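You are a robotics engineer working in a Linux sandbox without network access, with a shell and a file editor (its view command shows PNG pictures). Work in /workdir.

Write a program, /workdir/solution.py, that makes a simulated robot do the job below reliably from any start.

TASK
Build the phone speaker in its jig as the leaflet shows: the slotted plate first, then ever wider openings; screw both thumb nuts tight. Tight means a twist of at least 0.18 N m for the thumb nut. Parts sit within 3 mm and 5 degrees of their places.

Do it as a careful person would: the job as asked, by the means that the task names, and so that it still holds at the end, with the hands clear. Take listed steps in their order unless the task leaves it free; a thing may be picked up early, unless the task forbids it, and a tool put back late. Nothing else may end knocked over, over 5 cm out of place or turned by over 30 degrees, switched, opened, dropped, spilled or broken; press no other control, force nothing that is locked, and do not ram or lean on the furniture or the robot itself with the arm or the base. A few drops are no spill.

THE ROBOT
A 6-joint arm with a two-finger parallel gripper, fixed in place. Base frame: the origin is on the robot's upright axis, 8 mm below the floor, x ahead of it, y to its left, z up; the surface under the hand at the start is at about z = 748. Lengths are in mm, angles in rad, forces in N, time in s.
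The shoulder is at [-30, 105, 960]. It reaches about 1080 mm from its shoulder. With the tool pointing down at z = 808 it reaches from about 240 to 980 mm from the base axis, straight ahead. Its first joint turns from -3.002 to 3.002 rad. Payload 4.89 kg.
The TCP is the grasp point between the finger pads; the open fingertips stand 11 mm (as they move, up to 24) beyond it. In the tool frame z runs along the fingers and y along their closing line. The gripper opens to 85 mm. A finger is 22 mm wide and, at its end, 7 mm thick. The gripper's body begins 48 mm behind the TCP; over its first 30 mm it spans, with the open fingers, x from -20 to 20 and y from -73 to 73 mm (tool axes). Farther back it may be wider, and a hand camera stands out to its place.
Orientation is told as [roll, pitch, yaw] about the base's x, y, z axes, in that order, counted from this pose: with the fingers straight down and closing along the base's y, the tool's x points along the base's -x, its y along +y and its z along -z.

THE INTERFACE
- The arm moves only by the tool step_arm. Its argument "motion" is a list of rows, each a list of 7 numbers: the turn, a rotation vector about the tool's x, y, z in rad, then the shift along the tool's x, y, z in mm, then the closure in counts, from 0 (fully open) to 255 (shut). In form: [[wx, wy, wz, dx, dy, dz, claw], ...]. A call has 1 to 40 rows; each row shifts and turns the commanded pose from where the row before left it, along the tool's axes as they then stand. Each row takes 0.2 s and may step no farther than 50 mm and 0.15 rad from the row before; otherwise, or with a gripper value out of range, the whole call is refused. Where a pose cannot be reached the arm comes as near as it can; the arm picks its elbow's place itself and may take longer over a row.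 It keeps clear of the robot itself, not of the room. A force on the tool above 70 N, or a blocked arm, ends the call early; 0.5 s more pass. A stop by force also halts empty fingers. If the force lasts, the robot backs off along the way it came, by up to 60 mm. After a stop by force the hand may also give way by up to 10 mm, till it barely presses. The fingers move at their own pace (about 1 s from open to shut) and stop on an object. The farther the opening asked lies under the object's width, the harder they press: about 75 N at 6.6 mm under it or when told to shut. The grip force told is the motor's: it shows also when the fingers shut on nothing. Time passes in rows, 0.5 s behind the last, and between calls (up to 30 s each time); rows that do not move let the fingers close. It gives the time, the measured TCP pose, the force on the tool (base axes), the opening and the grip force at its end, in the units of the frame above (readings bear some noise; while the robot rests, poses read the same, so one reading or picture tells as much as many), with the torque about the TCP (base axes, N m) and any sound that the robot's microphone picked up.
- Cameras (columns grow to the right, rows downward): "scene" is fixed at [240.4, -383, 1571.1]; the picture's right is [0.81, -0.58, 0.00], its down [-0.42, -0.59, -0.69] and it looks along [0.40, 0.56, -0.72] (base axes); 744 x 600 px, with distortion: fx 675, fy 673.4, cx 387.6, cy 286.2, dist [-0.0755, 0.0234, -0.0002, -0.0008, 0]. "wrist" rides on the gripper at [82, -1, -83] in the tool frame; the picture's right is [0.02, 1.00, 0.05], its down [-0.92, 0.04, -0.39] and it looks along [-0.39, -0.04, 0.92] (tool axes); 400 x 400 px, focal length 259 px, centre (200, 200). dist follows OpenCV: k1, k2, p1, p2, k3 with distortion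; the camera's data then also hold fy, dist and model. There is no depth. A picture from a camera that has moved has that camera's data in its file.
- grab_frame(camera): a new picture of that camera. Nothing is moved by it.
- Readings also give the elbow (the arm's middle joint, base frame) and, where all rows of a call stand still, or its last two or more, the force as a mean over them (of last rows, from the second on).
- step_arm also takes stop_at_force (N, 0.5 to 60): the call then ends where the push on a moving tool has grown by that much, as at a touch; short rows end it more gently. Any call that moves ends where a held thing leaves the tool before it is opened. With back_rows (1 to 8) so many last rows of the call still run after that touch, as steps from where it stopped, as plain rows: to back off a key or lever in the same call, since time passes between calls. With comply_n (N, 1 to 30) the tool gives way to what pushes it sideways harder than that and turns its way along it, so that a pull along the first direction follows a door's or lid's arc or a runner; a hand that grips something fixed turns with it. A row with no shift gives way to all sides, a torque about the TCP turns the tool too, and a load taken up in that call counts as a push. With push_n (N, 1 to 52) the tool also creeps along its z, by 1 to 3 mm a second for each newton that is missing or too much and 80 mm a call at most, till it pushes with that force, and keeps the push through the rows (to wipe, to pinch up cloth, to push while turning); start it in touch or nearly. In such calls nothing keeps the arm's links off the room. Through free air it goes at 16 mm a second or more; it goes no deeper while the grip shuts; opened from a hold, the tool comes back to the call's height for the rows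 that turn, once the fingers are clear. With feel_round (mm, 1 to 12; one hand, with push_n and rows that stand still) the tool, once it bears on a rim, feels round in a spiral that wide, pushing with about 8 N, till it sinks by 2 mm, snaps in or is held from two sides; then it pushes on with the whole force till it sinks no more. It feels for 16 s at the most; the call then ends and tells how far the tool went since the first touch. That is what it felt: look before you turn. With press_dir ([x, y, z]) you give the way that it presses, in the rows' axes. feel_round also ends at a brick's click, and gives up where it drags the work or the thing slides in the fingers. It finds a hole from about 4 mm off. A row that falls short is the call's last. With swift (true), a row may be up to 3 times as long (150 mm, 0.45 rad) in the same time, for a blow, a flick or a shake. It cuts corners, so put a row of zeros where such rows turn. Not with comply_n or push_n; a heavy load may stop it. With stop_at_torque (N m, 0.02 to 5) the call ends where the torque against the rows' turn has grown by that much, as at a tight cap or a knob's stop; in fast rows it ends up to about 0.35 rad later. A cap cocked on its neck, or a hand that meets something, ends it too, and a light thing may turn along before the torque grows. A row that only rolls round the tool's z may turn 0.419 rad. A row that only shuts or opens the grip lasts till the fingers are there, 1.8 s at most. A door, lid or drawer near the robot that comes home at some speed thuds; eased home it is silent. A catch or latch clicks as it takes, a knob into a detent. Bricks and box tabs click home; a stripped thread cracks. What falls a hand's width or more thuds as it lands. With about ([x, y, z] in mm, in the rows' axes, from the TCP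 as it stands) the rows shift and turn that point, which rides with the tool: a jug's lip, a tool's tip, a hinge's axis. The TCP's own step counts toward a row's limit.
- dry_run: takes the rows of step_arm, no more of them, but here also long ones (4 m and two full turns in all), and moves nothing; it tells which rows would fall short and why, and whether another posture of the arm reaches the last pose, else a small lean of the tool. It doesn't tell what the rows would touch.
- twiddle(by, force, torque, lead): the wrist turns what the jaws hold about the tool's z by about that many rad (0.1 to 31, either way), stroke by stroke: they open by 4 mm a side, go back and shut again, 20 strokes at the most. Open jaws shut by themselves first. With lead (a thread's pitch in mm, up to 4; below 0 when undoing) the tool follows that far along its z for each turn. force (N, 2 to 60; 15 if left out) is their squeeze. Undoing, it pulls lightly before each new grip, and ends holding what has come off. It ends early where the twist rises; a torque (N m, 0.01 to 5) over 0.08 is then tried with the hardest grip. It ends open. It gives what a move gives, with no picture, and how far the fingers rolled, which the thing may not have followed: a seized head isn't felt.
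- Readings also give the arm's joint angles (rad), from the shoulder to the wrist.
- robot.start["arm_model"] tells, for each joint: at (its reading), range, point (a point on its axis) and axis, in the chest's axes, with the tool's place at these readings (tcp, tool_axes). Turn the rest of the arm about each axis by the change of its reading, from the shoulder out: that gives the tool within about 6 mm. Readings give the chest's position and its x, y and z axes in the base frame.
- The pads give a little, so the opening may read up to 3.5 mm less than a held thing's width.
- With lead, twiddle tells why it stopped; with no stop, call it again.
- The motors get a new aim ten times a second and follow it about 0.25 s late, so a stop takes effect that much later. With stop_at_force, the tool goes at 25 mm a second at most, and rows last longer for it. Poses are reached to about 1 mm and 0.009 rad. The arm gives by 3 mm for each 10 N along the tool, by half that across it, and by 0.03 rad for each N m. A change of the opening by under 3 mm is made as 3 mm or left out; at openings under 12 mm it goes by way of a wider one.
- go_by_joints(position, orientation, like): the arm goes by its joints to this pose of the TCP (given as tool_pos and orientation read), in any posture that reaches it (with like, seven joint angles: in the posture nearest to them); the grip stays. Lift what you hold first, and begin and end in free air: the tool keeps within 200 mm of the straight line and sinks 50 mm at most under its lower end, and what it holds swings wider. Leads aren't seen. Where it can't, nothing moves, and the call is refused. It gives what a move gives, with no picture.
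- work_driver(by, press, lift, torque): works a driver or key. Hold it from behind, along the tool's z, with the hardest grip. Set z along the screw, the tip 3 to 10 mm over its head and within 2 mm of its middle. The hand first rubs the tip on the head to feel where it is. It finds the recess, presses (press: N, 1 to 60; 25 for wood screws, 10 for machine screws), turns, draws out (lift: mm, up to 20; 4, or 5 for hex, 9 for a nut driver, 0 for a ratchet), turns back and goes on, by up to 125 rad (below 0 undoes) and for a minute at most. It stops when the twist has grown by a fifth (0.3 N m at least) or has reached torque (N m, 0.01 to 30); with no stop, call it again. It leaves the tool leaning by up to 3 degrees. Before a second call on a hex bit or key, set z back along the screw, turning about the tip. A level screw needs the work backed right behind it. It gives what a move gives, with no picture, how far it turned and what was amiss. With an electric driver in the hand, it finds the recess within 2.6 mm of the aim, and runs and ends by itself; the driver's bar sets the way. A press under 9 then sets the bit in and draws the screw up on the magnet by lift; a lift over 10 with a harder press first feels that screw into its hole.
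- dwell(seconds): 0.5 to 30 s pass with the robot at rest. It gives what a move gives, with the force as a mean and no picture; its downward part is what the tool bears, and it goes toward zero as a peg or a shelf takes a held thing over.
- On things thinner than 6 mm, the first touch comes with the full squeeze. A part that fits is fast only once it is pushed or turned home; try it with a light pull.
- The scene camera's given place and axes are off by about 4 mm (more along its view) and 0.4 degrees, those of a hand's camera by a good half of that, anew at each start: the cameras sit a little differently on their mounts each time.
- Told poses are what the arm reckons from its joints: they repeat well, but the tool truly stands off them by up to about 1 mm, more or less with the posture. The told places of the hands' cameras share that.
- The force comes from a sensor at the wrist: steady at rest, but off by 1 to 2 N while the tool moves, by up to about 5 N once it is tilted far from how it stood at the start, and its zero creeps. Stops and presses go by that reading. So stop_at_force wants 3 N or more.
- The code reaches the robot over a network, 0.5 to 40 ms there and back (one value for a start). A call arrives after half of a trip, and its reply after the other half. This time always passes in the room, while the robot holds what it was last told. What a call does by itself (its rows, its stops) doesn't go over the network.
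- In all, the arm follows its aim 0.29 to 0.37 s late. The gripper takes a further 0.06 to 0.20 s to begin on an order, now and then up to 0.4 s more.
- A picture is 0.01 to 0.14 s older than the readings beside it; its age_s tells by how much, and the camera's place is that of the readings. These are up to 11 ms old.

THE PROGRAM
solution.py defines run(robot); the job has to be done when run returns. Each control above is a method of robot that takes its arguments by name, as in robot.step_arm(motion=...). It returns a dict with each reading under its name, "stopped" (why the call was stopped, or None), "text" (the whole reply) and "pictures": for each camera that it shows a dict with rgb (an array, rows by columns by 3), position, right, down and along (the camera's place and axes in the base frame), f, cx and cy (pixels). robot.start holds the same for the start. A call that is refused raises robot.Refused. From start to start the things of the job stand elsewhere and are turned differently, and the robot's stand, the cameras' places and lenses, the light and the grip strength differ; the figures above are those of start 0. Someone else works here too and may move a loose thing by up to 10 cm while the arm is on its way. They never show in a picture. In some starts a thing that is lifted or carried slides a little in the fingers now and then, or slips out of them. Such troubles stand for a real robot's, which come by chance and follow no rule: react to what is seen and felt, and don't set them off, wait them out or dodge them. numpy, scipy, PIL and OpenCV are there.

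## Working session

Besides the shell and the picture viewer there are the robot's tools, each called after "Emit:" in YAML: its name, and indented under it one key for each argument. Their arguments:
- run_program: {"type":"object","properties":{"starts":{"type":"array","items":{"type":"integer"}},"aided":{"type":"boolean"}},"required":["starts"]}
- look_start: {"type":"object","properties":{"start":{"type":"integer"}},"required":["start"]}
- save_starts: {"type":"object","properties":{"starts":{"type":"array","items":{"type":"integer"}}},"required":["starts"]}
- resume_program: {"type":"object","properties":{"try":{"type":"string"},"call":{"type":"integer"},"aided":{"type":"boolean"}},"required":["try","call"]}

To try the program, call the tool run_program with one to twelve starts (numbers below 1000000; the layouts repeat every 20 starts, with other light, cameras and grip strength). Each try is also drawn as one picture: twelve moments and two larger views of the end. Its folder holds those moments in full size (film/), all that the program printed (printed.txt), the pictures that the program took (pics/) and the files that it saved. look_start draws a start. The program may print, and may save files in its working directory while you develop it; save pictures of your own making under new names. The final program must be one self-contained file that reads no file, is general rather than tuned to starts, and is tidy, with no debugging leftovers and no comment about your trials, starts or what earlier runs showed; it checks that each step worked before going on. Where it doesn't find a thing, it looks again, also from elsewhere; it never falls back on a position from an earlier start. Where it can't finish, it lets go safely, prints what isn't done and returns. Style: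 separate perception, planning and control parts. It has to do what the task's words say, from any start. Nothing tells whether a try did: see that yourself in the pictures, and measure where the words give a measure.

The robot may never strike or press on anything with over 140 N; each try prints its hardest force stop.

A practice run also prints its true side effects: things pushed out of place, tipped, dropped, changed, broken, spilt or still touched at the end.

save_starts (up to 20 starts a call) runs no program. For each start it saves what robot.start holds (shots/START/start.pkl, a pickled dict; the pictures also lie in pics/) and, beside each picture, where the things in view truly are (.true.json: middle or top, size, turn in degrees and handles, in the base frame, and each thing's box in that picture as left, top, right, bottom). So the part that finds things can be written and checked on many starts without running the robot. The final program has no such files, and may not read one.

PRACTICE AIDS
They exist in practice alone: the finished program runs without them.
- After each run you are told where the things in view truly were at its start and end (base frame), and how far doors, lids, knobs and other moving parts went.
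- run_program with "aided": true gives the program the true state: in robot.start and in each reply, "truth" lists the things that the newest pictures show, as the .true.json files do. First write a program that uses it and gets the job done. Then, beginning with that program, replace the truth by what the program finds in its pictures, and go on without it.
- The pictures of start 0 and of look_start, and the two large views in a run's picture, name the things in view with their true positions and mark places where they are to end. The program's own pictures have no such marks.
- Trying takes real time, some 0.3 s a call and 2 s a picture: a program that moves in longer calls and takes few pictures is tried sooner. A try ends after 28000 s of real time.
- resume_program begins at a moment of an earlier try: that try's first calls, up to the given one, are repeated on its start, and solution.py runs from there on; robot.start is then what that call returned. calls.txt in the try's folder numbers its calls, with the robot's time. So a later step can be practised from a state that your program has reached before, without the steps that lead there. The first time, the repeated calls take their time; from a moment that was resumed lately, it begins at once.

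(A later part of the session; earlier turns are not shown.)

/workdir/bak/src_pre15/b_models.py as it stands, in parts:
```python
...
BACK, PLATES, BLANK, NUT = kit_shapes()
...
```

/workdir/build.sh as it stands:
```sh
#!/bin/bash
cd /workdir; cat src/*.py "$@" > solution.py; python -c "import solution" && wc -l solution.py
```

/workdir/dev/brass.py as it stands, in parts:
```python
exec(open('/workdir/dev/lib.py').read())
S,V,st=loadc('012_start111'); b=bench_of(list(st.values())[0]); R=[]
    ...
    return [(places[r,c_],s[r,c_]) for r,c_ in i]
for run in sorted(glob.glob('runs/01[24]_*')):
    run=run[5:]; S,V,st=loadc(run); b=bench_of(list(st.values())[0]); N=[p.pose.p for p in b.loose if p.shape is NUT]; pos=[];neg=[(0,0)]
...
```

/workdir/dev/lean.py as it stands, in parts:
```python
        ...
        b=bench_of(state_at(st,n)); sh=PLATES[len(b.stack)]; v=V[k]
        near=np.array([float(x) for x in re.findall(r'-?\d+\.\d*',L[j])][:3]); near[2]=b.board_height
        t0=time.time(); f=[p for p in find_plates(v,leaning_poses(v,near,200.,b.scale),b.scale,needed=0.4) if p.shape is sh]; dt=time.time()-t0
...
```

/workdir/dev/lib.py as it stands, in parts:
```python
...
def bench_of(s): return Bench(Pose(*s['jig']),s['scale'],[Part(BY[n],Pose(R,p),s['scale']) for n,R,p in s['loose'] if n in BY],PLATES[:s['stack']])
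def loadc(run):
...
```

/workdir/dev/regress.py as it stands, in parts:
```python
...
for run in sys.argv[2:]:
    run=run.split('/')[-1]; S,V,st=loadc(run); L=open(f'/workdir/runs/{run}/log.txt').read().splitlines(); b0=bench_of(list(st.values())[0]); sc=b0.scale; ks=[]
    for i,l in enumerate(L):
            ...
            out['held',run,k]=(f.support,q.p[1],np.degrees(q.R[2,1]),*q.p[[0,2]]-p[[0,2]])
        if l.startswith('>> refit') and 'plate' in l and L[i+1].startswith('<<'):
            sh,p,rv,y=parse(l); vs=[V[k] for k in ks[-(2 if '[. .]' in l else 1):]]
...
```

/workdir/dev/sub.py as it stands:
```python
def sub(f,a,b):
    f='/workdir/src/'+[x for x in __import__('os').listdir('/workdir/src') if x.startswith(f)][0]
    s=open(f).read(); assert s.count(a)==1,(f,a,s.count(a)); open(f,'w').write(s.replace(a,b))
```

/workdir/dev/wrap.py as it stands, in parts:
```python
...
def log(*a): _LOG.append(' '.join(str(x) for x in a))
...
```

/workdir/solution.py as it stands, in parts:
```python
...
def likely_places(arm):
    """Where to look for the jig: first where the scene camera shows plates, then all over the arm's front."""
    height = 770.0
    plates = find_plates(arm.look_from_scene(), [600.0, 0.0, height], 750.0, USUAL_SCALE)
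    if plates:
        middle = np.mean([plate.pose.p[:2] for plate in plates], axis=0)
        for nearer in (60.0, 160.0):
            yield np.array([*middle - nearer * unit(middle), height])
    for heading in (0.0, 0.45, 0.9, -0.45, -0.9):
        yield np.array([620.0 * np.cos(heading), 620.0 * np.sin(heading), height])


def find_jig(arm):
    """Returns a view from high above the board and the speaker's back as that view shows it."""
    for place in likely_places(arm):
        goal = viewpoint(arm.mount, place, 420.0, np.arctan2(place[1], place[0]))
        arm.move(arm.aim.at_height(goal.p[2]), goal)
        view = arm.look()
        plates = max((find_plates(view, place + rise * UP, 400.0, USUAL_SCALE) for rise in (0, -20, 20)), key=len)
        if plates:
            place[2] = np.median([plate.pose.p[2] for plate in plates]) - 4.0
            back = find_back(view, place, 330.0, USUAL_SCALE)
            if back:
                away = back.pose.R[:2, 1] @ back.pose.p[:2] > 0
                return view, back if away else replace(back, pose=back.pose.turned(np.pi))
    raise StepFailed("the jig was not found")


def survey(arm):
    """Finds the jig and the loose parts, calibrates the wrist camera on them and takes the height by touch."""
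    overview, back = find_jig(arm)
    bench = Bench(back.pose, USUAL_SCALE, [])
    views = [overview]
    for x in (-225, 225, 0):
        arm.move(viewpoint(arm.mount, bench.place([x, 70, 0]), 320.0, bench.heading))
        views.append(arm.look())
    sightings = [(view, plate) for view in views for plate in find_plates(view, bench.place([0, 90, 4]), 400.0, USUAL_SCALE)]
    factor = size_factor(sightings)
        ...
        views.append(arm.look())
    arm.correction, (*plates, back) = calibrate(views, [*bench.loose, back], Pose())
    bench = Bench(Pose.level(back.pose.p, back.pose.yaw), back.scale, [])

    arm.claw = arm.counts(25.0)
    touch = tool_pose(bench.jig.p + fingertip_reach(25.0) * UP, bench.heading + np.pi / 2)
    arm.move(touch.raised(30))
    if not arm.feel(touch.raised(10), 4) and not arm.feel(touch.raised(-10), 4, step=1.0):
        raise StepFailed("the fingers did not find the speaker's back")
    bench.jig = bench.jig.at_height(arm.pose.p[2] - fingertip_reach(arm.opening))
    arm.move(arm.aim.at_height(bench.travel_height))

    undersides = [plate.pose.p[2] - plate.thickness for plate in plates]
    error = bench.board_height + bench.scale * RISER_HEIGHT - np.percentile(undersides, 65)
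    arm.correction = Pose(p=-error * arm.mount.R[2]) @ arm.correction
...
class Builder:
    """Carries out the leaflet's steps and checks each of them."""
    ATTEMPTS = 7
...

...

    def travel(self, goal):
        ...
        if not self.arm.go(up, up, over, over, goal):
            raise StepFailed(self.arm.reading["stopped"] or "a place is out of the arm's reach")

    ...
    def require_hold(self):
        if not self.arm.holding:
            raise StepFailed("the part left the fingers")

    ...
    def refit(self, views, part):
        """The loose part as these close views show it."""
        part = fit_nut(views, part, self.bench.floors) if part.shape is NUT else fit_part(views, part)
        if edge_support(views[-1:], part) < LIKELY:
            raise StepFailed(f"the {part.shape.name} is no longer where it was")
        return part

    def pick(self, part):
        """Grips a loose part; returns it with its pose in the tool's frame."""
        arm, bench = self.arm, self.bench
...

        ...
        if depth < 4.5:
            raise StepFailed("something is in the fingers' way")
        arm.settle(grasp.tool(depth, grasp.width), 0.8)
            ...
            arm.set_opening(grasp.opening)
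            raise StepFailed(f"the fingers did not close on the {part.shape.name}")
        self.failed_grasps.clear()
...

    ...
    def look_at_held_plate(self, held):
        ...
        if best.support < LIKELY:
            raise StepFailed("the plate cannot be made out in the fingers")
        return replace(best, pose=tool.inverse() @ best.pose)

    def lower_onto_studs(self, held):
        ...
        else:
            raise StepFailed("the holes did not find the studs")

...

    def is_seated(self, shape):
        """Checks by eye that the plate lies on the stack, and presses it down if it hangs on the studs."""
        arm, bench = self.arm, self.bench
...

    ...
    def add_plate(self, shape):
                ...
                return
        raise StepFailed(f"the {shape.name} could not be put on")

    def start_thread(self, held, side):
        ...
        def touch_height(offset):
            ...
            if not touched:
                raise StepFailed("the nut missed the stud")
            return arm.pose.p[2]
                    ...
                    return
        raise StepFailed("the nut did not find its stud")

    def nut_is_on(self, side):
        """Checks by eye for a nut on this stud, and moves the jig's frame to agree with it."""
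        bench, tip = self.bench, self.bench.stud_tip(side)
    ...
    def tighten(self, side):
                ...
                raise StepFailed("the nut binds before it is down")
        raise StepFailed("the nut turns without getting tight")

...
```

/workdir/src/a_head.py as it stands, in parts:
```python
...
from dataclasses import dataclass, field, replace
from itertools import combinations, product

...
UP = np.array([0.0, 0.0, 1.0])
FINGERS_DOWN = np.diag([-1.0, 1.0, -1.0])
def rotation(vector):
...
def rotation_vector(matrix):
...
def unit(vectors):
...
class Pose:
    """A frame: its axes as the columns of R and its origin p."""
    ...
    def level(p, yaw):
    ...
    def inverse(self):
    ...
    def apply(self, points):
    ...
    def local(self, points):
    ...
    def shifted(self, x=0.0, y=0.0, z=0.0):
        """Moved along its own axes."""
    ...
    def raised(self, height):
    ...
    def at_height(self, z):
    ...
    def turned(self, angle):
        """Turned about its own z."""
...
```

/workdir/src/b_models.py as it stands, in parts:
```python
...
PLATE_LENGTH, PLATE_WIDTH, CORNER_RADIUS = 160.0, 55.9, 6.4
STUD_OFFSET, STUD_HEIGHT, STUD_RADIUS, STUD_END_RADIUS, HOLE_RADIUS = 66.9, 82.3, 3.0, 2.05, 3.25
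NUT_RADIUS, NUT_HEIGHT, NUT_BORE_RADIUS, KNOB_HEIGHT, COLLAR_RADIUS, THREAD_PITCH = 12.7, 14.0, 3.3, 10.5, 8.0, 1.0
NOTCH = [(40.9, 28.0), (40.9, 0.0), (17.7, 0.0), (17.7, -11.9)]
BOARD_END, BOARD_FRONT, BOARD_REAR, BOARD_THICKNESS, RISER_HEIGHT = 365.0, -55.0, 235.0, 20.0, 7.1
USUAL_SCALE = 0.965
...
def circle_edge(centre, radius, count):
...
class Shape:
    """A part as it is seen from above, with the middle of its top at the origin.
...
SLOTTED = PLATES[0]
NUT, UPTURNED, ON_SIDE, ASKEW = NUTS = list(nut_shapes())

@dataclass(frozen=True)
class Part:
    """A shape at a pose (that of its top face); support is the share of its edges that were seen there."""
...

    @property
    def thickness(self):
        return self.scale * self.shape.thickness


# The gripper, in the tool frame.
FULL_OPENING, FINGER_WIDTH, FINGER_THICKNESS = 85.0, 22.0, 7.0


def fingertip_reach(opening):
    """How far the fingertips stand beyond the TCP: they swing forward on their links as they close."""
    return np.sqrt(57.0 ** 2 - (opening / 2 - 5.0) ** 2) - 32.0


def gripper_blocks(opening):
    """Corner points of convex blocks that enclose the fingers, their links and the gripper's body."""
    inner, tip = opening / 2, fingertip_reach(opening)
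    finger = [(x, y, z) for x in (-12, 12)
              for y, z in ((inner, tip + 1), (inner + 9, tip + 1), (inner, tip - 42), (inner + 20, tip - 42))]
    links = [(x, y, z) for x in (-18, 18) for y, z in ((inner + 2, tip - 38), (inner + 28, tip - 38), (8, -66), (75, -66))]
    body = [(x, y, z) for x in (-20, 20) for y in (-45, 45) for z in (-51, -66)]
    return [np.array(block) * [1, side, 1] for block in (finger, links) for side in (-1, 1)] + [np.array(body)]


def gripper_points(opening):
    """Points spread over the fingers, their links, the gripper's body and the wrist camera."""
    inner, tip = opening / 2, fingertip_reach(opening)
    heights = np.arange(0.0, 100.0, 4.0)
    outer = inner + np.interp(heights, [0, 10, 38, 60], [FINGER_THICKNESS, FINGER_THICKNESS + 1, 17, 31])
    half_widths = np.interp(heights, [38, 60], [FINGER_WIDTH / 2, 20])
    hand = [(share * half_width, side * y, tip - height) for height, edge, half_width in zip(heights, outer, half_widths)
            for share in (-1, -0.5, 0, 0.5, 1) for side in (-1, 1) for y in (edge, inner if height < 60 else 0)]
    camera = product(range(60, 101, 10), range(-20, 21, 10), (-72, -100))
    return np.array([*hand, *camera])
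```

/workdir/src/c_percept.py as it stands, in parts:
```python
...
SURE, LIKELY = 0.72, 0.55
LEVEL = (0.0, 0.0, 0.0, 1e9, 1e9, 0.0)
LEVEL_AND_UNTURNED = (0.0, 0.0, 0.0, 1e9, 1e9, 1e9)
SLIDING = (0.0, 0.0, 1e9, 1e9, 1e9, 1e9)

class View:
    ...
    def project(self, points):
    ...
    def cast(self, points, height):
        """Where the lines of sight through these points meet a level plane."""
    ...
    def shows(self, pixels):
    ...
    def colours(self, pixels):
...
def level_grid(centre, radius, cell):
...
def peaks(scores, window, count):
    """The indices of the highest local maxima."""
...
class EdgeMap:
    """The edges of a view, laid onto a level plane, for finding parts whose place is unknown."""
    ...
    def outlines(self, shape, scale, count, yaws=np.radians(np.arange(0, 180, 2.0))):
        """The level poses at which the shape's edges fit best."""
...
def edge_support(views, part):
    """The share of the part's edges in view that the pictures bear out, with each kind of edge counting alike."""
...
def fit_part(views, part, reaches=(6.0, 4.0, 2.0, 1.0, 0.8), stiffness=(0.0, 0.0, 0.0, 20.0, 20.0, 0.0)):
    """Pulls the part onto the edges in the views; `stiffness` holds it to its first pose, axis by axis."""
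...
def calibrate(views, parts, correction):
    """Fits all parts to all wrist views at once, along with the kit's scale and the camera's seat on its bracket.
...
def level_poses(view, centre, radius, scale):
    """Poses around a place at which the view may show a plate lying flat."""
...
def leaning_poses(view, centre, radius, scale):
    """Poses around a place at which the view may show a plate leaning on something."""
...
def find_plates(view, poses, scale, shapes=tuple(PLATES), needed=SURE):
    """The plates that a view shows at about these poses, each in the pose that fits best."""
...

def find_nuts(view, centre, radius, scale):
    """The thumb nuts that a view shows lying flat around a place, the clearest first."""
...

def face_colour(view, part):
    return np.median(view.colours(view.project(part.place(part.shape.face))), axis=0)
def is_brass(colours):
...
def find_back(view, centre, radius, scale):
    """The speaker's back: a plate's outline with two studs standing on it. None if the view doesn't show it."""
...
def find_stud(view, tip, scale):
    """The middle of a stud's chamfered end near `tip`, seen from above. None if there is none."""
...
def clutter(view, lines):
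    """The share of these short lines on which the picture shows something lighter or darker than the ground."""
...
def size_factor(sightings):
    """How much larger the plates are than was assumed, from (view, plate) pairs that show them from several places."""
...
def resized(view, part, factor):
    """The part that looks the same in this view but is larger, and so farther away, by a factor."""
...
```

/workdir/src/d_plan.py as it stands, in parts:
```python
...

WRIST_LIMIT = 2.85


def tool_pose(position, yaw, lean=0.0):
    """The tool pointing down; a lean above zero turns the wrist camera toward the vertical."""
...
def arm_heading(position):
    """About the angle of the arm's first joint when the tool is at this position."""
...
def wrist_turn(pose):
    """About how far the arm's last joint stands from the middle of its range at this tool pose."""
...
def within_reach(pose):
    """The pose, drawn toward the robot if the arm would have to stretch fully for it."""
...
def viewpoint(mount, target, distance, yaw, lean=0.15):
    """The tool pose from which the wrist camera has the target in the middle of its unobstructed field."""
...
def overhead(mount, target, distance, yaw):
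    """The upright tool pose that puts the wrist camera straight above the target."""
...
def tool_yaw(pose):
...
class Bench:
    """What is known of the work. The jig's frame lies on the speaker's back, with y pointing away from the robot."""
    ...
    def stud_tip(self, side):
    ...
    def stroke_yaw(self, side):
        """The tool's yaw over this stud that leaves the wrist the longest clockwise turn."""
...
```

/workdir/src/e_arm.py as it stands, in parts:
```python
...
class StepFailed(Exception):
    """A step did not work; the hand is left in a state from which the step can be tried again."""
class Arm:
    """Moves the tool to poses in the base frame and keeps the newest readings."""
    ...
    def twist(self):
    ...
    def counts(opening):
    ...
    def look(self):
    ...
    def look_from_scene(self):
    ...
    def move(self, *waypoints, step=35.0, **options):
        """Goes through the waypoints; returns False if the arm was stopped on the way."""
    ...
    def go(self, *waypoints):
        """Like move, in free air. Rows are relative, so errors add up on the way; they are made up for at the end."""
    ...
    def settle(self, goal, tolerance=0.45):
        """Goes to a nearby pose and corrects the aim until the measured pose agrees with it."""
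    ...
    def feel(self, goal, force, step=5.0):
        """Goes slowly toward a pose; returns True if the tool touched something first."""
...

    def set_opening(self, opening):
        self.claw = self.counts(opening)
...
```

```bash
cd /workdir && python - <<'E'
exec(open('dev/sub.py').read())
# ---- models
s=open('src/b_models.py').read()
a=s.index('def gripper_points')
s=s[:a]+'''@lru_cache
def gripper_points(opening):
    """Points spread over the fingers, their links, the gripper's body, the wrist and its camera."""
    inner, tip = opening / 2, fingertip_reach(opening)
    heights = np.arange(0.0, 100.0, 5.0)
    outer = inner + np.interp(heights, [0, 10, 38, 60], [FINGER_THICKNESS, FINGER_THICKNESS + 1, 17, 31])
    half_widths = np.interp(heights, [38, 60], [FINGER_WIDTH / 2, 20])
    hand = [(x, side * y, tip - height) for height, edge, half_width in zip(heights, outer, half_widths)
            for x in np.linspace(-half_width, half_width, 5)
            for y in np.linspace(inner if height < 70 else 0, edge, 3) for side in (-1, 1)]
    wrist = [(x, y, z) for x, y, _, _ in circle_edge((0, 0), 45.0, 12) for z in (-100, -190, -280)]
    camera = product(range(60, 101, 10), range(-20, 21, 10), (-72, -100))
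    return np.array([*hand, *wrist, *camera])


'''
open('src/b_models.py','w').write(s)
sub('a','from itertools import','from functools import lru_cache, partial\nfrom itertools import')

# ---- perception
s=open('src/c_percept.py').read()
a=s.index('def find_nuts'); b=s.index('def face_colour')
s=s[:a]+'''def refit_plate(views, plate):
    """Fits a plate anew; as long as that turns out poorly, also from starts that are tilted and slid."""
    best = fit_part(views, plate)
    for slide, roll, pitch in product((0, -9, 9), (0.0, 0.3, -0.3), (0.0, 0.12, -0.12, 0.3, -0.3)):
        if best.support < SURE:
            start = plate.pose @ Pose(rotation([roll, pitch, 0]), np.array([slide, 0.0, 0.0]))
            best = max(best, fit_part(views, replace(plate, pose=start)), key=lambda part: part.support)
    return best


def brass_spots(view, centre, radius):
    """Places around `centre` where a patch of a nut's size is yellower than its surroundings, the clearest first."""
    places = level_grid(centre, radius + 26.0, 2.0)
    pixels = view.project(places)
    red, green, blue = np.moveaxis(view.colours(pixels) + 8.0, -1, 0)
    yellowness = np.log(np.minimum(red, green) / blue)
    ring = np.hypot(*np.mgrid[-13:14, -13:14]).round() == 13
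    lead = ndimage.median_filter(yellowness, 9) - ndimage.percentile_filter(yellowness, 85, footprint=ring)
    lead = cv2.GaussianBlur(lead * ndimage.binary_erosion(view.shows(pixels), iterations=5), (0, 0), 1.5)
    return [places[row, column] for row, column in peaks(lead, 15, 4)]


def identify_nut(views, place, scale, floors):
    """The lie of a thumb nut that fits best at about this place. Its size tells its distance poorly, so each floor is tried."""
    lies = [(NUT, 0.0), (UPTURNED, 0.0), *((ON_SIDE, yaw) for yaw in np.radians(range(0, 360, 30)))]
    found = []
    for floor, (shape, yaw) in product(floors, lies):
        height = scale * shape.thickness
        start = Pose.level(views[0].cast(place, floor + 0.7 * height), yaw).at_height(floor + height)
        found.append(fit_part(views, Part(shape, start, scale), (4.0, 2.0, 1.0, 0.8), SLIDING))
    return max(found, key=lambda nut: nut.support)


def find_nuts(views, centre, radius, scale, floors):
    """The thumb nuts that the views show around a place."""
    spots = brass_spots(views[0], centre, radius)
    rings = [pose.p for pose in EdgeMap(views[0], centre, radius + NUT_RADIUS).outlines(NUT, scale, 2, yaws=[0.0])]
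    for k, place in enumerate(spots + [ring for ring in rings if all(np.linalg.norm(ring - spot) > 15 for spot in spots)]):
        nut = identify_nut(views, place, scale, floors)
        if nut.support < SURE and k < len(spots):
            nut = Part(ASKEW, Pose(p=views[0].cast(place, floors[0] + 10) + 10 * UP), scale, SURE)
        if nut.support >= SURE and all(is_brass(face_colour(view, nut)) for view in views):
            yield nut


'''+s[b:]
open('src/c_percept.py','w').write(s)
sub('c','SLIDING = (0.0, 0.0, 1e9, 1e9, 1e9, 1e9)','SLIDING = (0.0, 0.0, 1e9, 1e9, 1e9, 0.0)')

# ---- planning
s=open('src/d_plan.py').read()
a=s.index('@dataclass(frozen=True)\nclass Box'); b=s.index('@dataclass\nclass Bench')
s=s[:a]+'''def strain(tool):
    """How awkward a tool pose is for the arm; 100 or more where a joint, its reach or its low wrist rules it out."""
    turn, heading = wrist_turn(tool), arm_heading(tool.p)
    barred = (abs(turn) > WRIST_LIMIT - 0.4 * tool.tilt or np.linalg.norm(within_reach(tool).p - tool.p) > 15.0
              or abs(tool.R[:2, 2] @ [np.cos(heading), np.sin(heading)]) > 0.6)
    return 0.3 * abs(turn - 0.7) + 100.0 * barred


def cheapest(options, extra_cost):
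    """Of (cost, option) pairs, the option that costs least with its extra cost, which is worked out only if it can matter."""
    best, least = None, np.inf
    for cost, option in sorted(options, key=lambda pair: pair[0]):
        if cost < least and (total := cost + extra_cost(option)) < least:
            best, least = option, total
    return best


class Solid:
    """Blocks, each given by its low and its high corner, in a frame."""

    def __init__(self, pose, blocks, scale):
        self.pose = pose
        self.low, self.high = scale * np.array(blocks, float).swapaxes(0, 1)

    @staticmethod
    def of(part):
        return Solid(part.pose, part.shape.blocks, part.scale)

    def distance(self, points):
        beyond = abs(self.pose.local(points)[:, None] - (self.low + self.high) / 2) - (self.high - self.low) / 2
        return float((np.linalg.norm(np.maximum(beyond, 0), axis=-1) + np.minimum(beyond.max(axis=-1), 0)).min())


def clearance(solids, points):
    return min(solid.distance(points) for solid in solids)


'''+s[b:]
a=s.index('    @property\n    def floors')
s=s[:a]+'''    @property
    def floors(self):
        """The heights of the board and of the table under it."""
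        return self.board_height, self.board_height - self.scale * BOARD_THICKNESS

    @property
    def travel_height(self):
        return self.stud_tip(1)[2] + 55.0

    def note(self, parts):
        """Takes in newer sightings of loose parts; nuts on the studs and pictures on the leaflet are none."""
        for part in parts:
            x, y, _ = self.jig.local(part.pose.p) / self.scale
            if y < BOARD_REAR + 15 and (part.shape in PLATES or np.hypot(abs(x) - STUD_OFFSET, y) > 12):
                self.forget(part)
                self.loose.append(part)

    def forget(self, part):
        self.loose = [old for old in self.loose if not same_thing(old, part)]

    def places_to_search(self, near):
        spots = [(0, 60), (-240, 60), (240, 60), (240, -120), (0, -120), (-240, -120), (-450, 60), (450, 60)]
        places = [near, *sorted((self.place([x, y, 0]) for x, y in spots), key=lambda at: np.linalg.norm(at - near))]
        return [np.array([*place[:2], self.board_height]) for place in places]

    def ground(self):
        """The board and the table, set a little low, since the fingers may feel for them."""
        top = -BACK.thickness - 3.5
        table = top - BOARD_THICKNESS
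        return Solid(self.jig, [((-BOARD_END, BOARD_FRONT, -200), (BOARD_END, BOARD_REAR, top)),
                                ((-2000, -2000, -200), (2000, 2000, table))], self.scale)

    def obstacles(self):
        """The loose parts, the stack, the jig with its fences and studs, and the leaflet behind the board."""
        x, y, foot = PLATE_LENGTH / 2 + 9, PLATE_WIDTH / 2 + 9, -BACK.thickness
        jig = [*BACK.blocks, ((-x, -y, foot), (x, y, foot + RISER_HEIGHT))]
        jig += [((at - 4, -4, 0), (at + 4, 4, STUD_HEIGHT)) for at in (-STUD_OFFSET, STUD_OFFSET)]
        stacked = [replace(self, stack=self.stack[:k]).seat(shape) for k, shape in enumerate(self.stack)]
        leaflet = Pose(self.jig.R @ rotation([-0.45, 0, 0]), self.place([0, BOARD_REAR + 3, foot - BOARD_THICKNESS]))
        return [*map(Solid.of, self.loose + stacked), Solid(self.jig, jig, self.scale),
                Solid(leaflet, [((-280, 0, 0), (280, 150, 320))], self.scale)]


def same_thing(a, b):
    if a.shape in NUTS and b.shape in NUTS:
        return np.linalg.norm((a.pose.p - b.pose.p)[:2]) < 20
    return a.shape is b.shape


@dataclass(frozen=True)
class Grasp:
    """A pinch: `pose` has the tool's axes and lies midway between the fingers, level with the part's top.

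    The part measures `span` between the fingers as it lies, and `width` if they turn it square.
    """
    pose: Pose
    width: float
    span: float
    opening: float
    depth: float

    def tool(self, depth, opening):
        """The tool pose that puts the fingertips this far below the part's top."""
        return self.pose.shifted(z=depth - fingertip_reach(opening))

    @property
    def hover(self):
        return self.tool(-30.0, self.opening)

    @property
    def sweep(self):
        """Lines along the fingertips, side by side over the ground that they pass as they close."""
        across = np.linspace(self.span / 2 + 3, self.opening / 2 + FINGER_THICKNESS + 1, 7)
        return self.pose.apply([[(x, y, self.depth) for x in range(-13, 14, 2)] for y in (*-across[::-1], *across)])

    def likeness(self, other):
        """1 if both put the fingers in the same places, and less the more they differ."""
        return max(np.exp(-abs(self.sweep - sweep).max() / 10) for sweep in (other.sweep, other.sweep[::-1, ::-1]))


def pinches(shape):
    """Where a part can be pinched, as (one finger's place, the other's place, cost)."""
    a, b = PLATE_LENGTH / 2, PLATE_WIDTH / 2
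    if shape is ON_SIDE:
        return [((0, -NUT_RADIUS), (0, NUT_RADIUS), 0), ((0, NUT_RADIUS), (0, -NUT_RADIUS), 8)]
    if shape in NUTS:
        return [(-rim, rim, 0) for rim in circle_edge((0, 0), NUT_RADIUS, 24)[:, :2]]
    if shape is SLOTTED:
        (end, _), _, (_, step), (_, bottom) = NOTCH
        found = [((0, -b), (0, bottom), 0), *(((x, -b), (x, step), 3) for x in (-25, 25))]
        found += [((side * end, b / 2), (side * a, b / 2), 10) for side in (-1, 1)]
        shifts = []
    else:
        end, rail, _ = shape.points[shape.section == Shape.INNER].max(axis=0)
        shifts = range(-30, 31, 10)
        found = [((x, side * rail), (x, side * b), 3 + abs(x) / 15) for x in shifts if abs(x) + 15 < end for side in (-1, 1)]
        found += [((side * end, 0), (side * a, 0), 10) for side in (-1, 1) if rail > 13]
    found += [((x, -b), (x, b), abs(x) / 15) for x in shifts] + [((x, -b), (x, b), 8) for x in (-55, 55)]
    return found + [(second, first, cost) for first, second, cost in found]


def slants(square, shape):
    """Turns of the tool, in its own axes, away from square with the part, each with its cost.

    A nut that has to be tipped over is taken leaning back. For a leaning plate the tool may stay more upright.
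    """
    if shape in (UPTURNED, ON_SIDE):
        return [(np.array([0.0, LEAN_RANGE[0], 0.0]), 0.0), (np.zeros(3), 5.0)]
    axis = unit(np.cross(UP, -square.R[2]))
    return [(angle * axis, angle * (abs(axis) @ [12, 3, 0]) + 25 * max(0.0, square.tilt - angle - 0.45))
            for angle in np.linspace(0, square.tilt, 1 + round(square.tilt / 0.2))]


def grasp_options(part):
    """Grasps with their costs."""
    thickness = part.thickness
    if part.shape in NUTS:
        depths = [(thickness - 3.0, 0.0), (thickness - 5.5, 1.5), (thickness - 8.0, 4.0)]
    else:
        depths = [(thickness + 3.0, 0.0), (thickness - 1.5, 2.0), (5.5, 4.0), (3.8, 7.0)]
    for first, second, place_cost in pinches(part.shape):
        (x, y), middle = np.subtract(second, first), np.add(first, second) / 2
        square = Pose(part.pose.R @ FINGERS_DOWN, part.place([*middle, -part.shape.thickness / 2])).turned(np.arctan2(x, y))
        width = part.scale * np.hypot(x, y)
        for slant, slant_cost in slants(square, part.shape):
            cos, sin = np.cos(slant[0]), abs(np.sin(slant[0]))
            pose = (square @ Pose(rotation(slant))).shifted(z=(width * sin - thickness * cos) / 2)
            least, span = (KNOB_HEIGHT, width + 5) if part.shape is ASKEW else (width, width * cos + thickness * sin)
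            cost = place_cost + slant_cost + strain(pose)
            for gap, (depth, depth_cost) in product((6.0, 3.0, 2.0), depths):
                yield cost + depth_cost, Grasp(pose, least, span, span + 2 * gap, depth)


def choose_grasp(part, bench, failures, view=None):
    """The grasp with room for the hand that is unlike those that failed; a view shows what else is in the way."""
    others = bench.obstacles()
    solids = [*others, bench.ground(), Solid.of(part)]

    def risk(grasp):
        hand = gripper_points(round(grasp.opening))
        room = clearance(solids, grasp.tool(grasp.depth, grasp.opening).apply(hand))
        between = grasp.pose.apply(list(product((-11, 0, 11), np.linspace(-0.5, 0.5, 12) * grasp.opening, [grasp.depth])))
        return (0.4 * max(0.0, 5.0 - room) ** 2 + 20.0 * (clearance(others, between) < 0)
                + 100.0 * (clearance(solids, grasp.hover.apply(hand[::5])) < 2.0)
                + (3.0 * max(0.0, grasp.depth - part.thickness + 3.5) * clutter(view, grasp.sweep) if view else 0.0)
                + 8.0 * sum(grasp.likeness(failure) for failure in failures))

    return cheapest(grasp_options(part), risk)


def choose_rest(held, opening, bench, near, view=None):
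    """The tool pose that sets the held part on a free place of the board, as nearly the right way up as it can."""
    down = held.pose.R @ held.shape.down
    lean = np.clip(np.arctan2(-down[0], down[2]), *LEAN_RANGE)
    outline, hand = held.place(held.shape.points[::4]), gripper_points(round(opening))[::7]
    obstacles = bench.obstacles()
    options = []
    for x, y, turn in product(range(-280, 281, 20), range(0, 181, 20), np.radians(range(0, 360, 45))):
        tool = tool_pose(bench.place([x, y, 0]), bench.jig.yaw + turn, lean).shifted(*-held.pose.p)
        options.append((strain(tool) + 0.01 * np.linalg.norm(tool.p - near), tool))

    def risk(tool):
        middle = tool.apply(held.pose.p)
        cost = max(0.0, 20.0 - clearance(obstacles, tool.apply([*outline, *hand])))
        if held.shape in NUTS:
            regrasp = tool_pose(middle + 15 * UP, tool_yaw(tool), LEAN_RANGE[0])
            cost += max(0.0, 30.0 - clearance(obstacles, regrasp.apply(hand)))
            ground = level_grid(np.array([*middle[:2], bench.board_height]), 28.0, 2.0)
            cost += 40.0 * (clutter(view, ground) if view.shows(view.project(ground)).all() else 1.0)
        return cost

    return cheapest(options, risk)


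def aiming_offsets():
    """Sideways shifts to try, in this order, when a hole doesn't find its stud."""
    ring = [(1, 0), (-1, 0), (0, 1), (0, -1), (1, 1), (-1, -1), (1, -1), (-1, 1), (2, 0), (-2, 0)]
    return [1.3 * np.array([x, y, 0.0]) for x, y in [(0, 0), (0, 0), *ring]]


'''
open('src/d_plan.py','w').write(s)
sub('d','WRIST_LIMIT = 2.85\n','WRIST_LIMIT = 2.85\nLEAN_RANGE = (-0.5, 0.95)\n')

# ---- arm
sub('e','''    def set_opening(self, opening):''','''    def surface_height(self, point, yaw, opening):
        """Feels with the fingertips for a surface within 10 mm of a point; returns its height, or None."""
        self.claw = self.counts(opening)
        touch = tool_pose(point + fingertip_reach(opening) * UP, yaw)
        self.move(touch.raised(30), touch.raised(30))
        if self.feel(touch.raised(10), 4) or self.feel(touch.raised(-10), 4, step=1.0):
            return self.pose.p[2] - fingertip_reach(self.opening)
        return None

    def rise_to(self, height):
        self.move(self.aim.at_height(max(self.aim.p[2], height)))

    def let_go(self):
        """Lowers what the fingers hold until it rests, and opens them."""
        if self.holding:
            self.feel(self.aim.raised(-300), 5, step=4.0)
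        self.set_opening(self.opening + 9.0)

    def set_opening(self, opening):''')
E
cat > src/f_task.py <<'E'
def plates_around(view, centre, radius):
    return find_plates(view, level_poses(view, centre, radius, USUAL_SCALE), USUAL_SCALE)


def likely_places(arm):
    """Where to look for the jig: first where the scene camera shows plates, then all over the arm's front."""
    height = 770.0
    plates = plates_around(arm.look_from_scene(), [600.0, 0.0, height], 750.0)
    if plates:
        middle = np.mean([plate.pose.p[:2] for plate in plates], axis=0)
        for nearer in (60.0, 160.0):
            yield np.array([*middle - nearer * unit(middle), height])
    for heading in (0.0, 0.45, 0.9, -0.45, -0.9):
        yield np.array([620.0 * np.cos(heading), 620.0 * np.sin(heading), height])


def find_jig(arm):
    """Returns a view from high above the board and the speaker's back as that view shows it."""
    for place in likely_places(arm):
        goal = viewpoint(arm.mount, place, 420.0, np.arctan2(place[1], place[0]))
        arm.go(arm.aim.at_height(goal.p[2]), goal)
        view = arm.look()
        plates = max((plates_around(view, place + rise * UP, 400.0) for rise in (0, -20, 20)), key=len)
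        if plates:
            place[2] = np.median([plate.pose.p[2] for plate in plates]) - 4.0
            back = find_back(view, place, 330.0, USUAL_SCALE)
            if back:
                away = back.pose.R[:2, 1] @ back.pose.p[:2] > 0
                return view, back if away else replace(back, pose=back.pose.turned(np.pi))
    raise StepFailed("the jig was not found")


def survey(arm):
    """Finds the jig and the loose parts, calibrates the wrist camera on them and takes the height by touch."""
    overview, back = find_jig(arm)
    bench = Bench(back.pose, USUAL_SCALE, [])
    views = [overview]
    for x in (-225, 225, 0):
        arm.go(viewpoint(arm.mount, bench.place([x, 70, 0]), 320.0, bench.heading))
        views.append(arm.look())
    sightings = [(view, plate) for view in views for plate in plates_around(view, bench.place([0, 90, 4]), 400.0)]
    factor = size_factor(sightings)
    bench.note(resized(view, plate, factor) for view, plate in sorted(sightings, key=lambda pair: pair[1].support))
    back = resized(overview, back, factor)
    for turn in (-np.pi / 2, np.pi / 2):
        arm.go(tool_pose(back.pose.p + 140 * UP, bench.heading + turn))
        views.append(arm.look())
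    arm.correction, (*plates, back) = calibrate(views, [*bench.loose, back], Pose())
    bench = Bench(Pose.level(back.pose.p, back.pose.yaw), back.scale, [])

    height = arm.surface_height(bench.jig.p, bench.stacking_yaw, 25.0)
    if height is None:
        raise StepFailed("the fingers did not find the speaker's back")
    bench.jig = bench.jig.at_height(height)
    arm.rise_to(bench.travel_height)

    undersides = [plate.pose.p[2] - plate.thickness for plate in plates]
    error = bench.board_height + bench.scale * RISER_HEIGHT - np.percentile(undersides, 65)
    arm.correction = Pose(p=-error * arm.mount.R[2]) @ arm.correction
    bench.note(replace(plate, pose=plate.pose.raised(error)) for plate in plates)
    for view in views[1:3]:
        view.camera = view.told @ arm.correction
        bench.note(find_nuts([view], bench.place([0, 90, 0]), 420.0, bench.scale, bench.floors))
    return bench


class Builder:
    """Carries out the leaflet's steps and checks each of them."""
    ATTEMPTS = 12
    ENOUGH_TWIST, FULL_TWIST = 0.26, 0.45

    def __init__(self, arm, bench):
        self.arm, self.bench = arm, bench
        self.failed_grasps = []

    def travel(self, goal):
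        """Goes to a pose; unless it is close by, by way of a height that clears the studs."""
        change = self.arm.aim.inverse() @ goal
        close_by = np.linalg.norm(change.p) < 8.0 and np.linalg.norm(rotation_vector(change.R)) < 0.1
        up, over = (within_reach(pose.at_height(max(pose.p[2], self.bench.travel_height))) for pose in (self.arm.aim, goal))
        if not (self.arm.go(goal) if close_by else self.arm.go(up, up, over, over, goal)):
            raise StepFailed(self.arm.reading["stopped"] or "a place is out of the arm's reach")

    def look_from(self, pose):
        self.travel(pose)
        return self.arm.look()

    def require_hold(self):
        if not self.arm.holding:
            raise StepFailed("the part left the fingers")

    # ---- loose parts ----

    def search(self, shapes, near):
        """Returns the nearest loose part of one of these shapes, looking around for one if none is known."""
        bench = self.bench
        missing = PLATES[len(bench.stack):]

        def known():
            return [part for part in bench.loose if part.shape in shapes]

        for place in bench.places_to_search(near):
            if known():
                break
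            self.arm.claw = 0
            view = self.look_from(viewpoint(self.arm.mount, place, 340.0, bench.heading))
            if not missing:
                bench.note(find_nuts([view], place + 10 * UP, 330.0, bench.scale, bench.floors))
                continue
            poses = [pose for rise in (40, -10, 15) for pose in level_poses(view, place + rise * UP, 330.0, bench.scale)]
            bench.note(find_plates(view, poses, bench.scale, missing))
            if not known():
                bench.note(find_plates(view, leaning_poses(view, place, 260.0, bench.scale), bench.scale, shapes))
        if not known():
            raise StepFailed(f"the {shapes[0].name} was not found")
        return min(known(), key=lambda part: np.linalg.norm(part.pose.p - near))

    def refit(self, views, part):
        """The loose part as these close views show it."""
        bench = self.bench
        if part.shape in NUTS:
            for nut in find_nuts(views, part.pose.p, 15.0, bench.scale, bench.floors):
                return nut
        else:
            plate = refit_plate(views, part)
            plate = max((replace(plate, shape=shape) for shape in PLATES), key=partial(edge_support, views))
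            if edge_support(views[-1:], plate) > LIKELY:
                if plate.shape is part.shape:
                    return plate
                bench.note([plate])
        raise StepFailed(f"the {part.shape.name} is no longer where it was")

    def pick(self, part):
        """Grips a loose part; returns it with its pose in the tool's frame."""
        arm, bench = self.arm, self.bench
        bench.forget(part)

        def plan(view=None):
            chosen = choose_grasp(part, bench, self.failed_grasps, view)
            arm.claw = arm.counts(chosen.opening)
            return chosen

        above = self.look_from(viewpoint(arm.mount, part.pose.p, 230.0, tool_yaw(plan().pose), lean=0.0))
        part = self.refit([above], part)
        hover = plan(above).hover
        close = self.look_from(tool_pose(part.pose.p + 55 * UP, tool_yaw(hover)) if part.shape in NUTS else hover)
        part = self.refit([above, close], part)
        grasp = plan(above)

        self.failed_grasps.append(grasp)
        self.travel(grasp.hover)
        depth = grasp.depth
        if arm.feel(grasp.tool(depth, grasp.opening), 5):
            depth = grasp.pose.local(arm.pose.p)[2] + fingertip_reach(grasp.opening) - 1.0
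        if depth < 3.0:
            raise StepFailed("something is in the fingers' way")
        narrow, wide = sorted([grasp.width, grasp.span])
        arm.settle(grasp.tool(depth, grasp.span), 0.8)
        arm.set_opening(narrow - 7.0)
        if not arm.holding or not narrow - 4.0 < arm.opening < wide + 2.0:
            arm.set_opening(max(grasp.opening, arm.opening + 4.0))
            raise StepFailed(f"the fingers did not close on the {part.shape.name}")
        self.failed_grasps.clear()

        centring = Pose(p=np.array([0.0, -arm.pose.local(grasp.pose.p)[1], 0.0]))
        held = replace(part, pose=centring @ arm.pose.inverse() @ part.pose)
        hang = arm.pose.p[2] - part.place(part.shape.points)[:, 2].min()
        if hang > 25.0:
            arm.rise_to(bench.travel_height + hang - 15.0)
        return held

    def put_down(self, held):
        """Sets the held part down on a free place, from which it can be picked up better."""
        arm, bench = self.arm, self.bench
        with suppress(StepFailed):
            self.require_hold()
            view = None
            if held.shape in NUTS:
                middle = bench.place([np.copysign(230, bench.jig.local(arm.pose.p)[0]), 70, 0])
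                view = self.look_from(viewpoint(arm.mount, middle, 260.0, bench.heading))
            rest = choose_rest(held, arm.opening, bench, arm.pose.p, view)
            self.travel(rest.at_height(bench.travel_height + 20))
        arm.let_go()

    def bring(self, shapes, near, put_on):
        """One attempt to pick a part up and put it on. Returns about where the part is afterwards."""
        part = self.search(shapes, near)
        try:
            held = self.pick(part)
        except StepFailed:
            return part.pose.p
        try:
            put_on(held)
        except StepFailed:
            self.put_down(held)
        return self.arm.pose.p

    def measure_stud(self, side, yaw):
        """Looks straight down on a stud and, unless something hides it, moves the jig's frame to agree with it."""
        bench = self.bench
        for distance in (130.0, 130.0, 160.0):
            tip = bench.stud_tip(side)
            found = find_stud(self.look_from(overhead(self.arm.mount, tip, distance, yaw)), tip, bench.scale)
            if found is not None:
                bench.jig = Pose(bench.jig.R, bench.jig.p + found - tip)
                if np.linalg.norm(found - tip) < 3.0:
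                    return

    # ---- plates ----

    def look_at_held_plate(self, held):
        self.require_hold()
        tool = self.arm.pose
        plate = refit_plate([self.arm.look()], replace(held, pose=tool @ held.pose))
        if plate.support < LIKELY:
            raise StepFailed("the plate cannot be made out in the fingers")
        return replace(plate, pose=tool.inverse() @ plate.pose)

    def lower_onto_studs(self, held):
        arm, bench = self.arm, self.bench
        if held.shape is not SLOTTED and held.pose.R[0, 0] < 0:
            held = replace(held, pose=held.pose.turned(np.pi))

        def tool_for(plate_pose):
            self.require_hold()
            if not is_square(held):
                raise StepFailed("the plate is not square in the fingers")
            return plate_pose @ held.pose.inverse()

        on_tips = bench.jig.at_height(bench.stud_tip(1)[2] + held.thickness)
        self.travel(tool_for(on_tips.raised(25)))
        held = self.look_at_held_plate(held)
        for offset in aiming_offsets():
            arm.settle(tool_for(on_tips.shifted(*offset).raised(2.5)))
            self.require_hold()
            arm.feel(arm.aim.raised(-11), 6, step=1.0)
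            held = self.look_at_held_plate(held)
            holes = (arm.pose @ held.pose).apply([[-STUD_OFFSET, 0, 0], [STUD_OFFSET, 0, 0]])
            if holes[:, 2].max() < on_tips.p[2] - 4.5:
                break
            arm.move(arm.aim.raised(on_tips.p[2] + 3 - holes[:, 2].min()))
        else:
            raise StepFailed("the holes did not find the studs")

        overhang = max(0.0, fingertip_reach(arm.opening) - held.pose.p[2] - held.thickness)
        bottom = arm.pose.p[2] + bench.seat(held.shape).pose.p[2] - (arm.pose @ held.pose).p[2] + overhang + 1.0
        for _ in range(3):
            if not arm.feel(arm.aim.at_height(bottom), 12) or not arm.holding:
                break
        arm.set_opening(arm.opening + 7.0)

    def is_seated(self, shape):
        """Checks by eye that the plate lies on the stack, and presses it down if it hangs on the studs."""
        arm, bench = self.arm, self.bench
        for _ in range(3):
            seat = bench.seat(shape)
            arm.rise_to(bench.stud_tip(1)[2] + 45)
            arm.claw = 0
            view = self.look_from(overhead(arm.mount, bench.stud_tip(1), 130.0, bench.stacking_yaw))
            plate = fit_part([view], seat, (3.0, 2.0, 1.0, 0.8))
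            offset = seat.pose.inverse() @ plate.pose
            if plate.support > LIKELY and np.linalg.norm(offset.p) < 4.0 and abs(offset.R[2, 0]) < 0.035:
                bench.jig = Pose.level(bench.jig.p, plate.pose.yaw)
                return True
            rises = np.arange(6.0, bench.stud_tip(1)[2] - seat.pose.p[2] + 6.0, 6.0)
            plate = max([plate, *(fit_part([view], replace(seat, pose=seat.pose.raised(rise))) for rise in rises)],
                        key=lambda part: part.support)
            offset = seat.pose.inverse() @ plate.pose
            if plate.support < SURE or np.linalg.norm(offset.p[:2]) > 4.0 or offset.p[2] < 0:
                return False
            arm.claw = arm.counts(bench.scale * PLATE_WIDTH - 2 * FINGER_THICKNESS)
            self.travel(tool_pose(plate.pose.p + 35 * UP, bench.stacking_yaw))
            arm.feel(arm.aim.at_height(seat.pose.p[2] + 20), 15)
        return False

    def add_plate(self, shape):
        near = self.bench.jig.p
        for _ in range(self.ATTEMPTS):
            self.measure_stud(1, self.bench.stacking_yaw)
            near = self.bring([shape], near, self.lower_onto_studs)
            if self.is_seated(shape):
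                self.bench.stack.append(shape)
                return
        raise StepFailed(f"the {shape.name} could not be put on")

    # ---- nuts ----

    def start_thread(self, held, side):
        """Sets the nut on its stud and gives it a first turn; it has caught if it then stands deeper than on the stud's end."""
        arm, bench = self.arm, self.bench
        if held.shape is not NUT:
            raise StepFailed("the nut is not the right way up")
        on_end = tool_pose(bench.stud_tip(side) + held.thickness * UP, bench.stroke_yaw(side)).shifted(*-held.pose.p)

        def touch(pose, height):
            arm.settle(pose.raised(height), 0.6)
            self.require_hold()
            touched = arm.feel(arm.aim.raised(-height - 6.5), 4, step=0.6)
            self.require_hold()
            if not touched:
                raise StepFailed("the nut missed the stud")

        self.travel(on_end.raised(15))
        touch(on_end.shifted(y=4.5), 9.0)
        on_end = on_end.at_height(arm.pose.p[2])
        for offset in aiming_offsets():
            arm.move(arm.aim.at_height(on_end.p[2] + 2.5))
            touch(on_end.shifted(*offset), 2.5)
            arm.roll(arm.room_to_roll, step=0.2, push_n=4, stop_at_torque=0.15)
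            self.require_hold()
            if arm.pose.p[2] < on_end.p[2] - 1.1:
                arm.set_opening(arm.opening + 10.0)
                return
            arm.move(on_end.shifted(*offset))
        raise StepFailed("the nut did not find its stud")

    def nut_is_on(self, side):
        """Checks by eye for a nut on this stud, and moves the jig's frame to agree with it."""
        bench, tip = self.bench, self.bench.stud_tip(side)
        view = self.look_from(overhead(self.arm.mount, tip, 140.0, bench.stroke_yaw(side)))
        nut = fit_part([view], Part(NUT, Pose(p=tip + 10 * UP), bench.scale), (4.0, 2.0, 1.0, 0.8), LEVEL)
        shift = (nut.pose.p - tip) * [1, 1, 0]
        if nut.support < LIKELY or np.linalg.norm(shift) > 4.0 or not is_brass(face_colour(view, nut)):
            return False
        bench.jig = Pose(bench.jig.R, bench.jig.p + shift)
        return True

    def tighten(self, side):
        """Runs the nut down stroke by stroke, then turns on in small steps until it is tight.

        It is tight at the full twist, or if the pads have slipped round it for half a turn after enough twist.
        """
        arm, bench = self.arm, self.bench
        width, step = 2 * NUT_RADIUS * bench.scale, 0.05
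        top = bench.stud_tip(side) + bench.scale * (NUT_HEIGHT - 2.6) * UP
        seated = bench.seat(NUT).pose.p[2]
        most, slipped = 0.0, 0.0
        for _ in range(12):
            grip = tool_pose(top + (fingertip_reach(width) - 10.0 * bench.scale) * UP, bench.stroke_yaw(side))
            arm.claw = arm.counts(width + 10.0)
            if np.linalg.norm(arm.aim.p - grip.p) > 10:
                self.travel(grip.raised(18))
                arm.feel(grip, 5)
            arm.settle(grip, 0.9)
            idle, room = arm.twist, arm.room_to_roll
            arm.set_opening(width - 11.0)
            self.require_hold()
            arm.roll(room, push_n=4, stop_at_torque=0.12)
            while arm.holding and arm.room_to_roll > step and most < self.FULL_TWIST and slipped < np.pi:
                arm.roll(step)
                most = max(most, arm.twist - idle)
                slipped += step * (most > self.ENOUGH_TWIST)
            top[2] = max(seated, top[2] - bench.scale * THREAD_PITCH * (room - arm.room_to_roll) / (2 * np.pi))
            arm.set_opening(width + 10.0)
            if most >= self.FULL_TWIST or slipped >= np.pi:
                return
        raise StepFailed("the nut turns without getting tight")

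    def nut_is_down(self, side):
        """Checks by touch that the nut bears on the stack."""
        top = np.array([*self.bench.stud_tip(side)[:2], self.bench.seat(NUT).pose.p[2]])
        self.arm.rise_to(top[2] + 55)
        height = self.arm.surface_height(top, tool_yaw(self.arm.aim), 14.0)
        return height is not None and abs(height - top[2]) < 2.5

    def add_nut(self, side):
        near = self.bench.place([side * BOARD_END, 0, 0])
        for _ in range(self.ATTEMPTS):
            if not self.nut_is_on(side):
                self.measure_stud(side, self.bench.stroke_yaw(side))
                near = self.bring(NUTS, near, partial(self.start_thread, side=side))
                continue
            with suppress(StepFailed):
                self.tighten(side)
                if self.nut_is_down(side):
                    return
        raise StepFailed("the nut could not be screwed down")


def run(robot):
    arm = Arm(robot)
    to_do = [shape.name for shape in PLATES] + ["first thumb nut", "second thumb nut"]
    try:
        builder = Builder(arm, survey(arm))
        for shape in PLATES:
            builder.add_plate(shape)
            to_do.pop(0)
        for side in (1, -1):
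            builder.add_nut(side)
            to_do.pop(0)
        print("The speaker is built and both thumb nuts are tight.")
    except (StepFailed, robot.Refused) as problem:
        print(f"Not done: {', '.join(to_do)} ({problem}).")
    finally:
        arm.let_go()
        arm.move(within_reach(arm.aim.raised(150)))
E
./build.sh
```

```text
1498 solution.py
```

```bash
cd /workdir && python - <<'E'
exec(open('dev/sub.py').read())
sub('d','''    @property
    def board_height(self):''','''    @property
    def stacking_yaw(self):
        """The tool's yaw that has the fingers on either side of the stack."""
        return self.jig.yaw + np.pi

    @property
    def board_height(self):''')
sub('d','''def choose_rest(''','''def is_square(held):
    """Whether a plate is held across its width, and so that the tool is about upright when the plate is level."""
    return abs(held.pose.R[1, 1]) > np.cos(0.13) and held.pose.tilt < 0.35


def choose_rest(''')
sub('e','''        if self.feel(touch.raised(10), 4) or self.feel(touch.raised(-10), 4, step=1.0):
            return self.pose.p[2] - fingertip_reach(self.opening)
        return None
''','''        touched = self.feel(touch.raised(10), 4) or self.feel(touch.raised(-10), 4, step=1.0)
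        height = self.pose.p[2] - fingertip_reach(self.opening)
        self.move(touch.raised(40))
        return height if touched else None
''')
E
./build.sh; cat > dev/t7.py <<'E'
exec(open('/workdir/dev/lib.py').read())
import re
for run in sorted(glob.glob('runs/01[24]_*')):
    run=run[5:]; S,V,st=loadc(run); b=bench_of(list(st.values())[0]); N=[p.pose.p for p in b.loose if p.shape is NUT]; o=[]; t=time.time()
    for v in V[2:4]:
        for n in find_nuts([v],b.place([0,90,0]),420.,b.scale,b.floors):
            o.append('%s s%.2f e%.0f y%.0f'%(NUTS.index(n.shape),n.support,min(np.linalg.norm(n.pose.p-q) for q in N),b.jig.local(n.pose.p)[1]))
    print(run[-3:],'%.1fs'%(time.time()-t),' | '.join(o),end=' ## ')
    L=open(f'runs/{run}/log.txt').read().splitlines()
    for i,l in enumerate(L):
        if l.startswith('>> refit') and 'thumb' in l:
            k=int(L[i-1].split()[2]); vs=V[k-1:k+1] if '[. .]' in l else [V[k]]
            p=np.array([float(x) for x in re.findall(r'-?\d+\.\d*',l)[:3]])
            print(len(vs),[(NUTS.index(n.shape),round(n.support,2),round(n.pose.p[2]-b.board_height)) for n in find_nuts(vs,p,15.,b.scale,b.floors)],end=' ')
    print()
E
python dev/t7.py | sed 's/, /,/g'
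```

```text
1509 solution.py
102 1.4s 0 s1.00 e10 y69 | 2 s0.79 e299 y288 | 3 s0.72 e5 y55 ## 
104 1.2s 0 s1.00 e5 y34 | 0 s1.00 e4 y31 ## 1 [(0,1.0,14)] 2 [(0,0.99,14)] 1 [(0,1.0,14)] 2 [] 1 [(0,1.0,14)] 2 [(0,1.0,14)] 1 [(0,1.0,14)] 2 [(0,1.0,14)] 
105 1.3s 0 s1.00 e1 y45 | 0 s1.00 e2 y27 | 0 s1.00 e1 y45 ## 1 [(0,1.0,13)] 2 [(0,1.0,13)] 1 [(0,0.97,13)] 2 [] 1 [(0,1.0,13)] 2 [(0,1.0,13)] 
106 1.1s 0 s1.00 e1 y21 | 0 s1.00 e4 y37 | 0 s1.00 e1 y21 ## 1 [(0,0.98,14)] 2 [(0,0.99,14)] 1 [(0,0.97,14)] 2 [(0,0.97,14)] 1 [(0,0.98,14)] 2 [(0,1.0,14)] 1 [(0,1.0,14)] 2 [(0,1.0,14)] 
108 1.1s 0 s1.00 e4 y31 | 0 s1.00 e7 y64 | 0 s1.00 e7 y64 ## 1 [(0,1.0,14)] 2 [(0,0.91,14)] 1 [(0,0.95,14)] 2 [(0,0.96,14)] 
109 1.4s 0 s1.00 e4 y63 | 0 s1.00 e2 y36 | 0 s1.00 e2 y35 ## 1 [(0,1.0,13)] 2 [(0,0.98,13)] 1 [(0,1.0,13)] 2 [(0,1.0,13)] 
110 1.3s 0 s0.87 e8 y31 | 3 s0.72 e6 y34 | 0 s0.83 e8 y30 ## 1 [(0,0.87,14)] 2 [(0,0.88,14)] 1 [(0,0.92,14)] 2 [(0,0.85,14)] 
111 1.1s 0 s1.00 e5 y30 | 0 s1.00 e5 y31 | 0 s1.00 e5 y31 ## 1 [(0,1.0,13)] 2 [(0,0.97,13)] 1 [(0,0.98,13)] 2 [(0,0.97,13)] 1 [(0,0.97,13)] 2 [(0,0.99,13)] 1 [(3,0.72,20)] 2 [(3,0.72,20)] 1 [(1,0.92,13)] 2 [(1,0.94,13)] 1 [(1,0.92,13)] 2 [(1,0.94,13)] 1 [(1,1.0,13)] 2 [(1,0.96,13)] 1 [(1,0.87,13)] 2 [(1,0.9,13)] 1 [(0,0.88,13)] 2 [(1,0.93,13)] 1 [(1,0.92,13)] 2 [(1,0.94,13)] 
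112 1.2s 0 s1.00 e0 y35 | 0 s1.00 e1 y33 | 0 s1.00 e1 y32 ## 
113 1.3s 0 s1.00 e2 y56 | 0 s1.00 e1 y25 | 0 s0.80 e386 y324 | 0 s0.98 e2 y56 ## 
114 1.1s 0 s0.83 e9 y72 | 0 s0.80 e9 y72 ## 
115 1.3s 0 s1.00 e4 y25 | 0 s1.00 e3 y53 | 0 s0.98 e4 y53 ## 
116 1.1s 0 s1.00 e3 y62 | 0 s0.95 e4 y44 ## 
117 1.2s 0 s1.00 e6 y23 | 2 s0.78 e348 y279 | 0 s1.00 e4 y39 ## 
118 1.1s 0 s1.00 e6 y32 | 0 s0.98 e6 y33 ## 
119 1.1s 0 s1.00 e3 y63 | 0 s1.00 e3 y63 ## 
```

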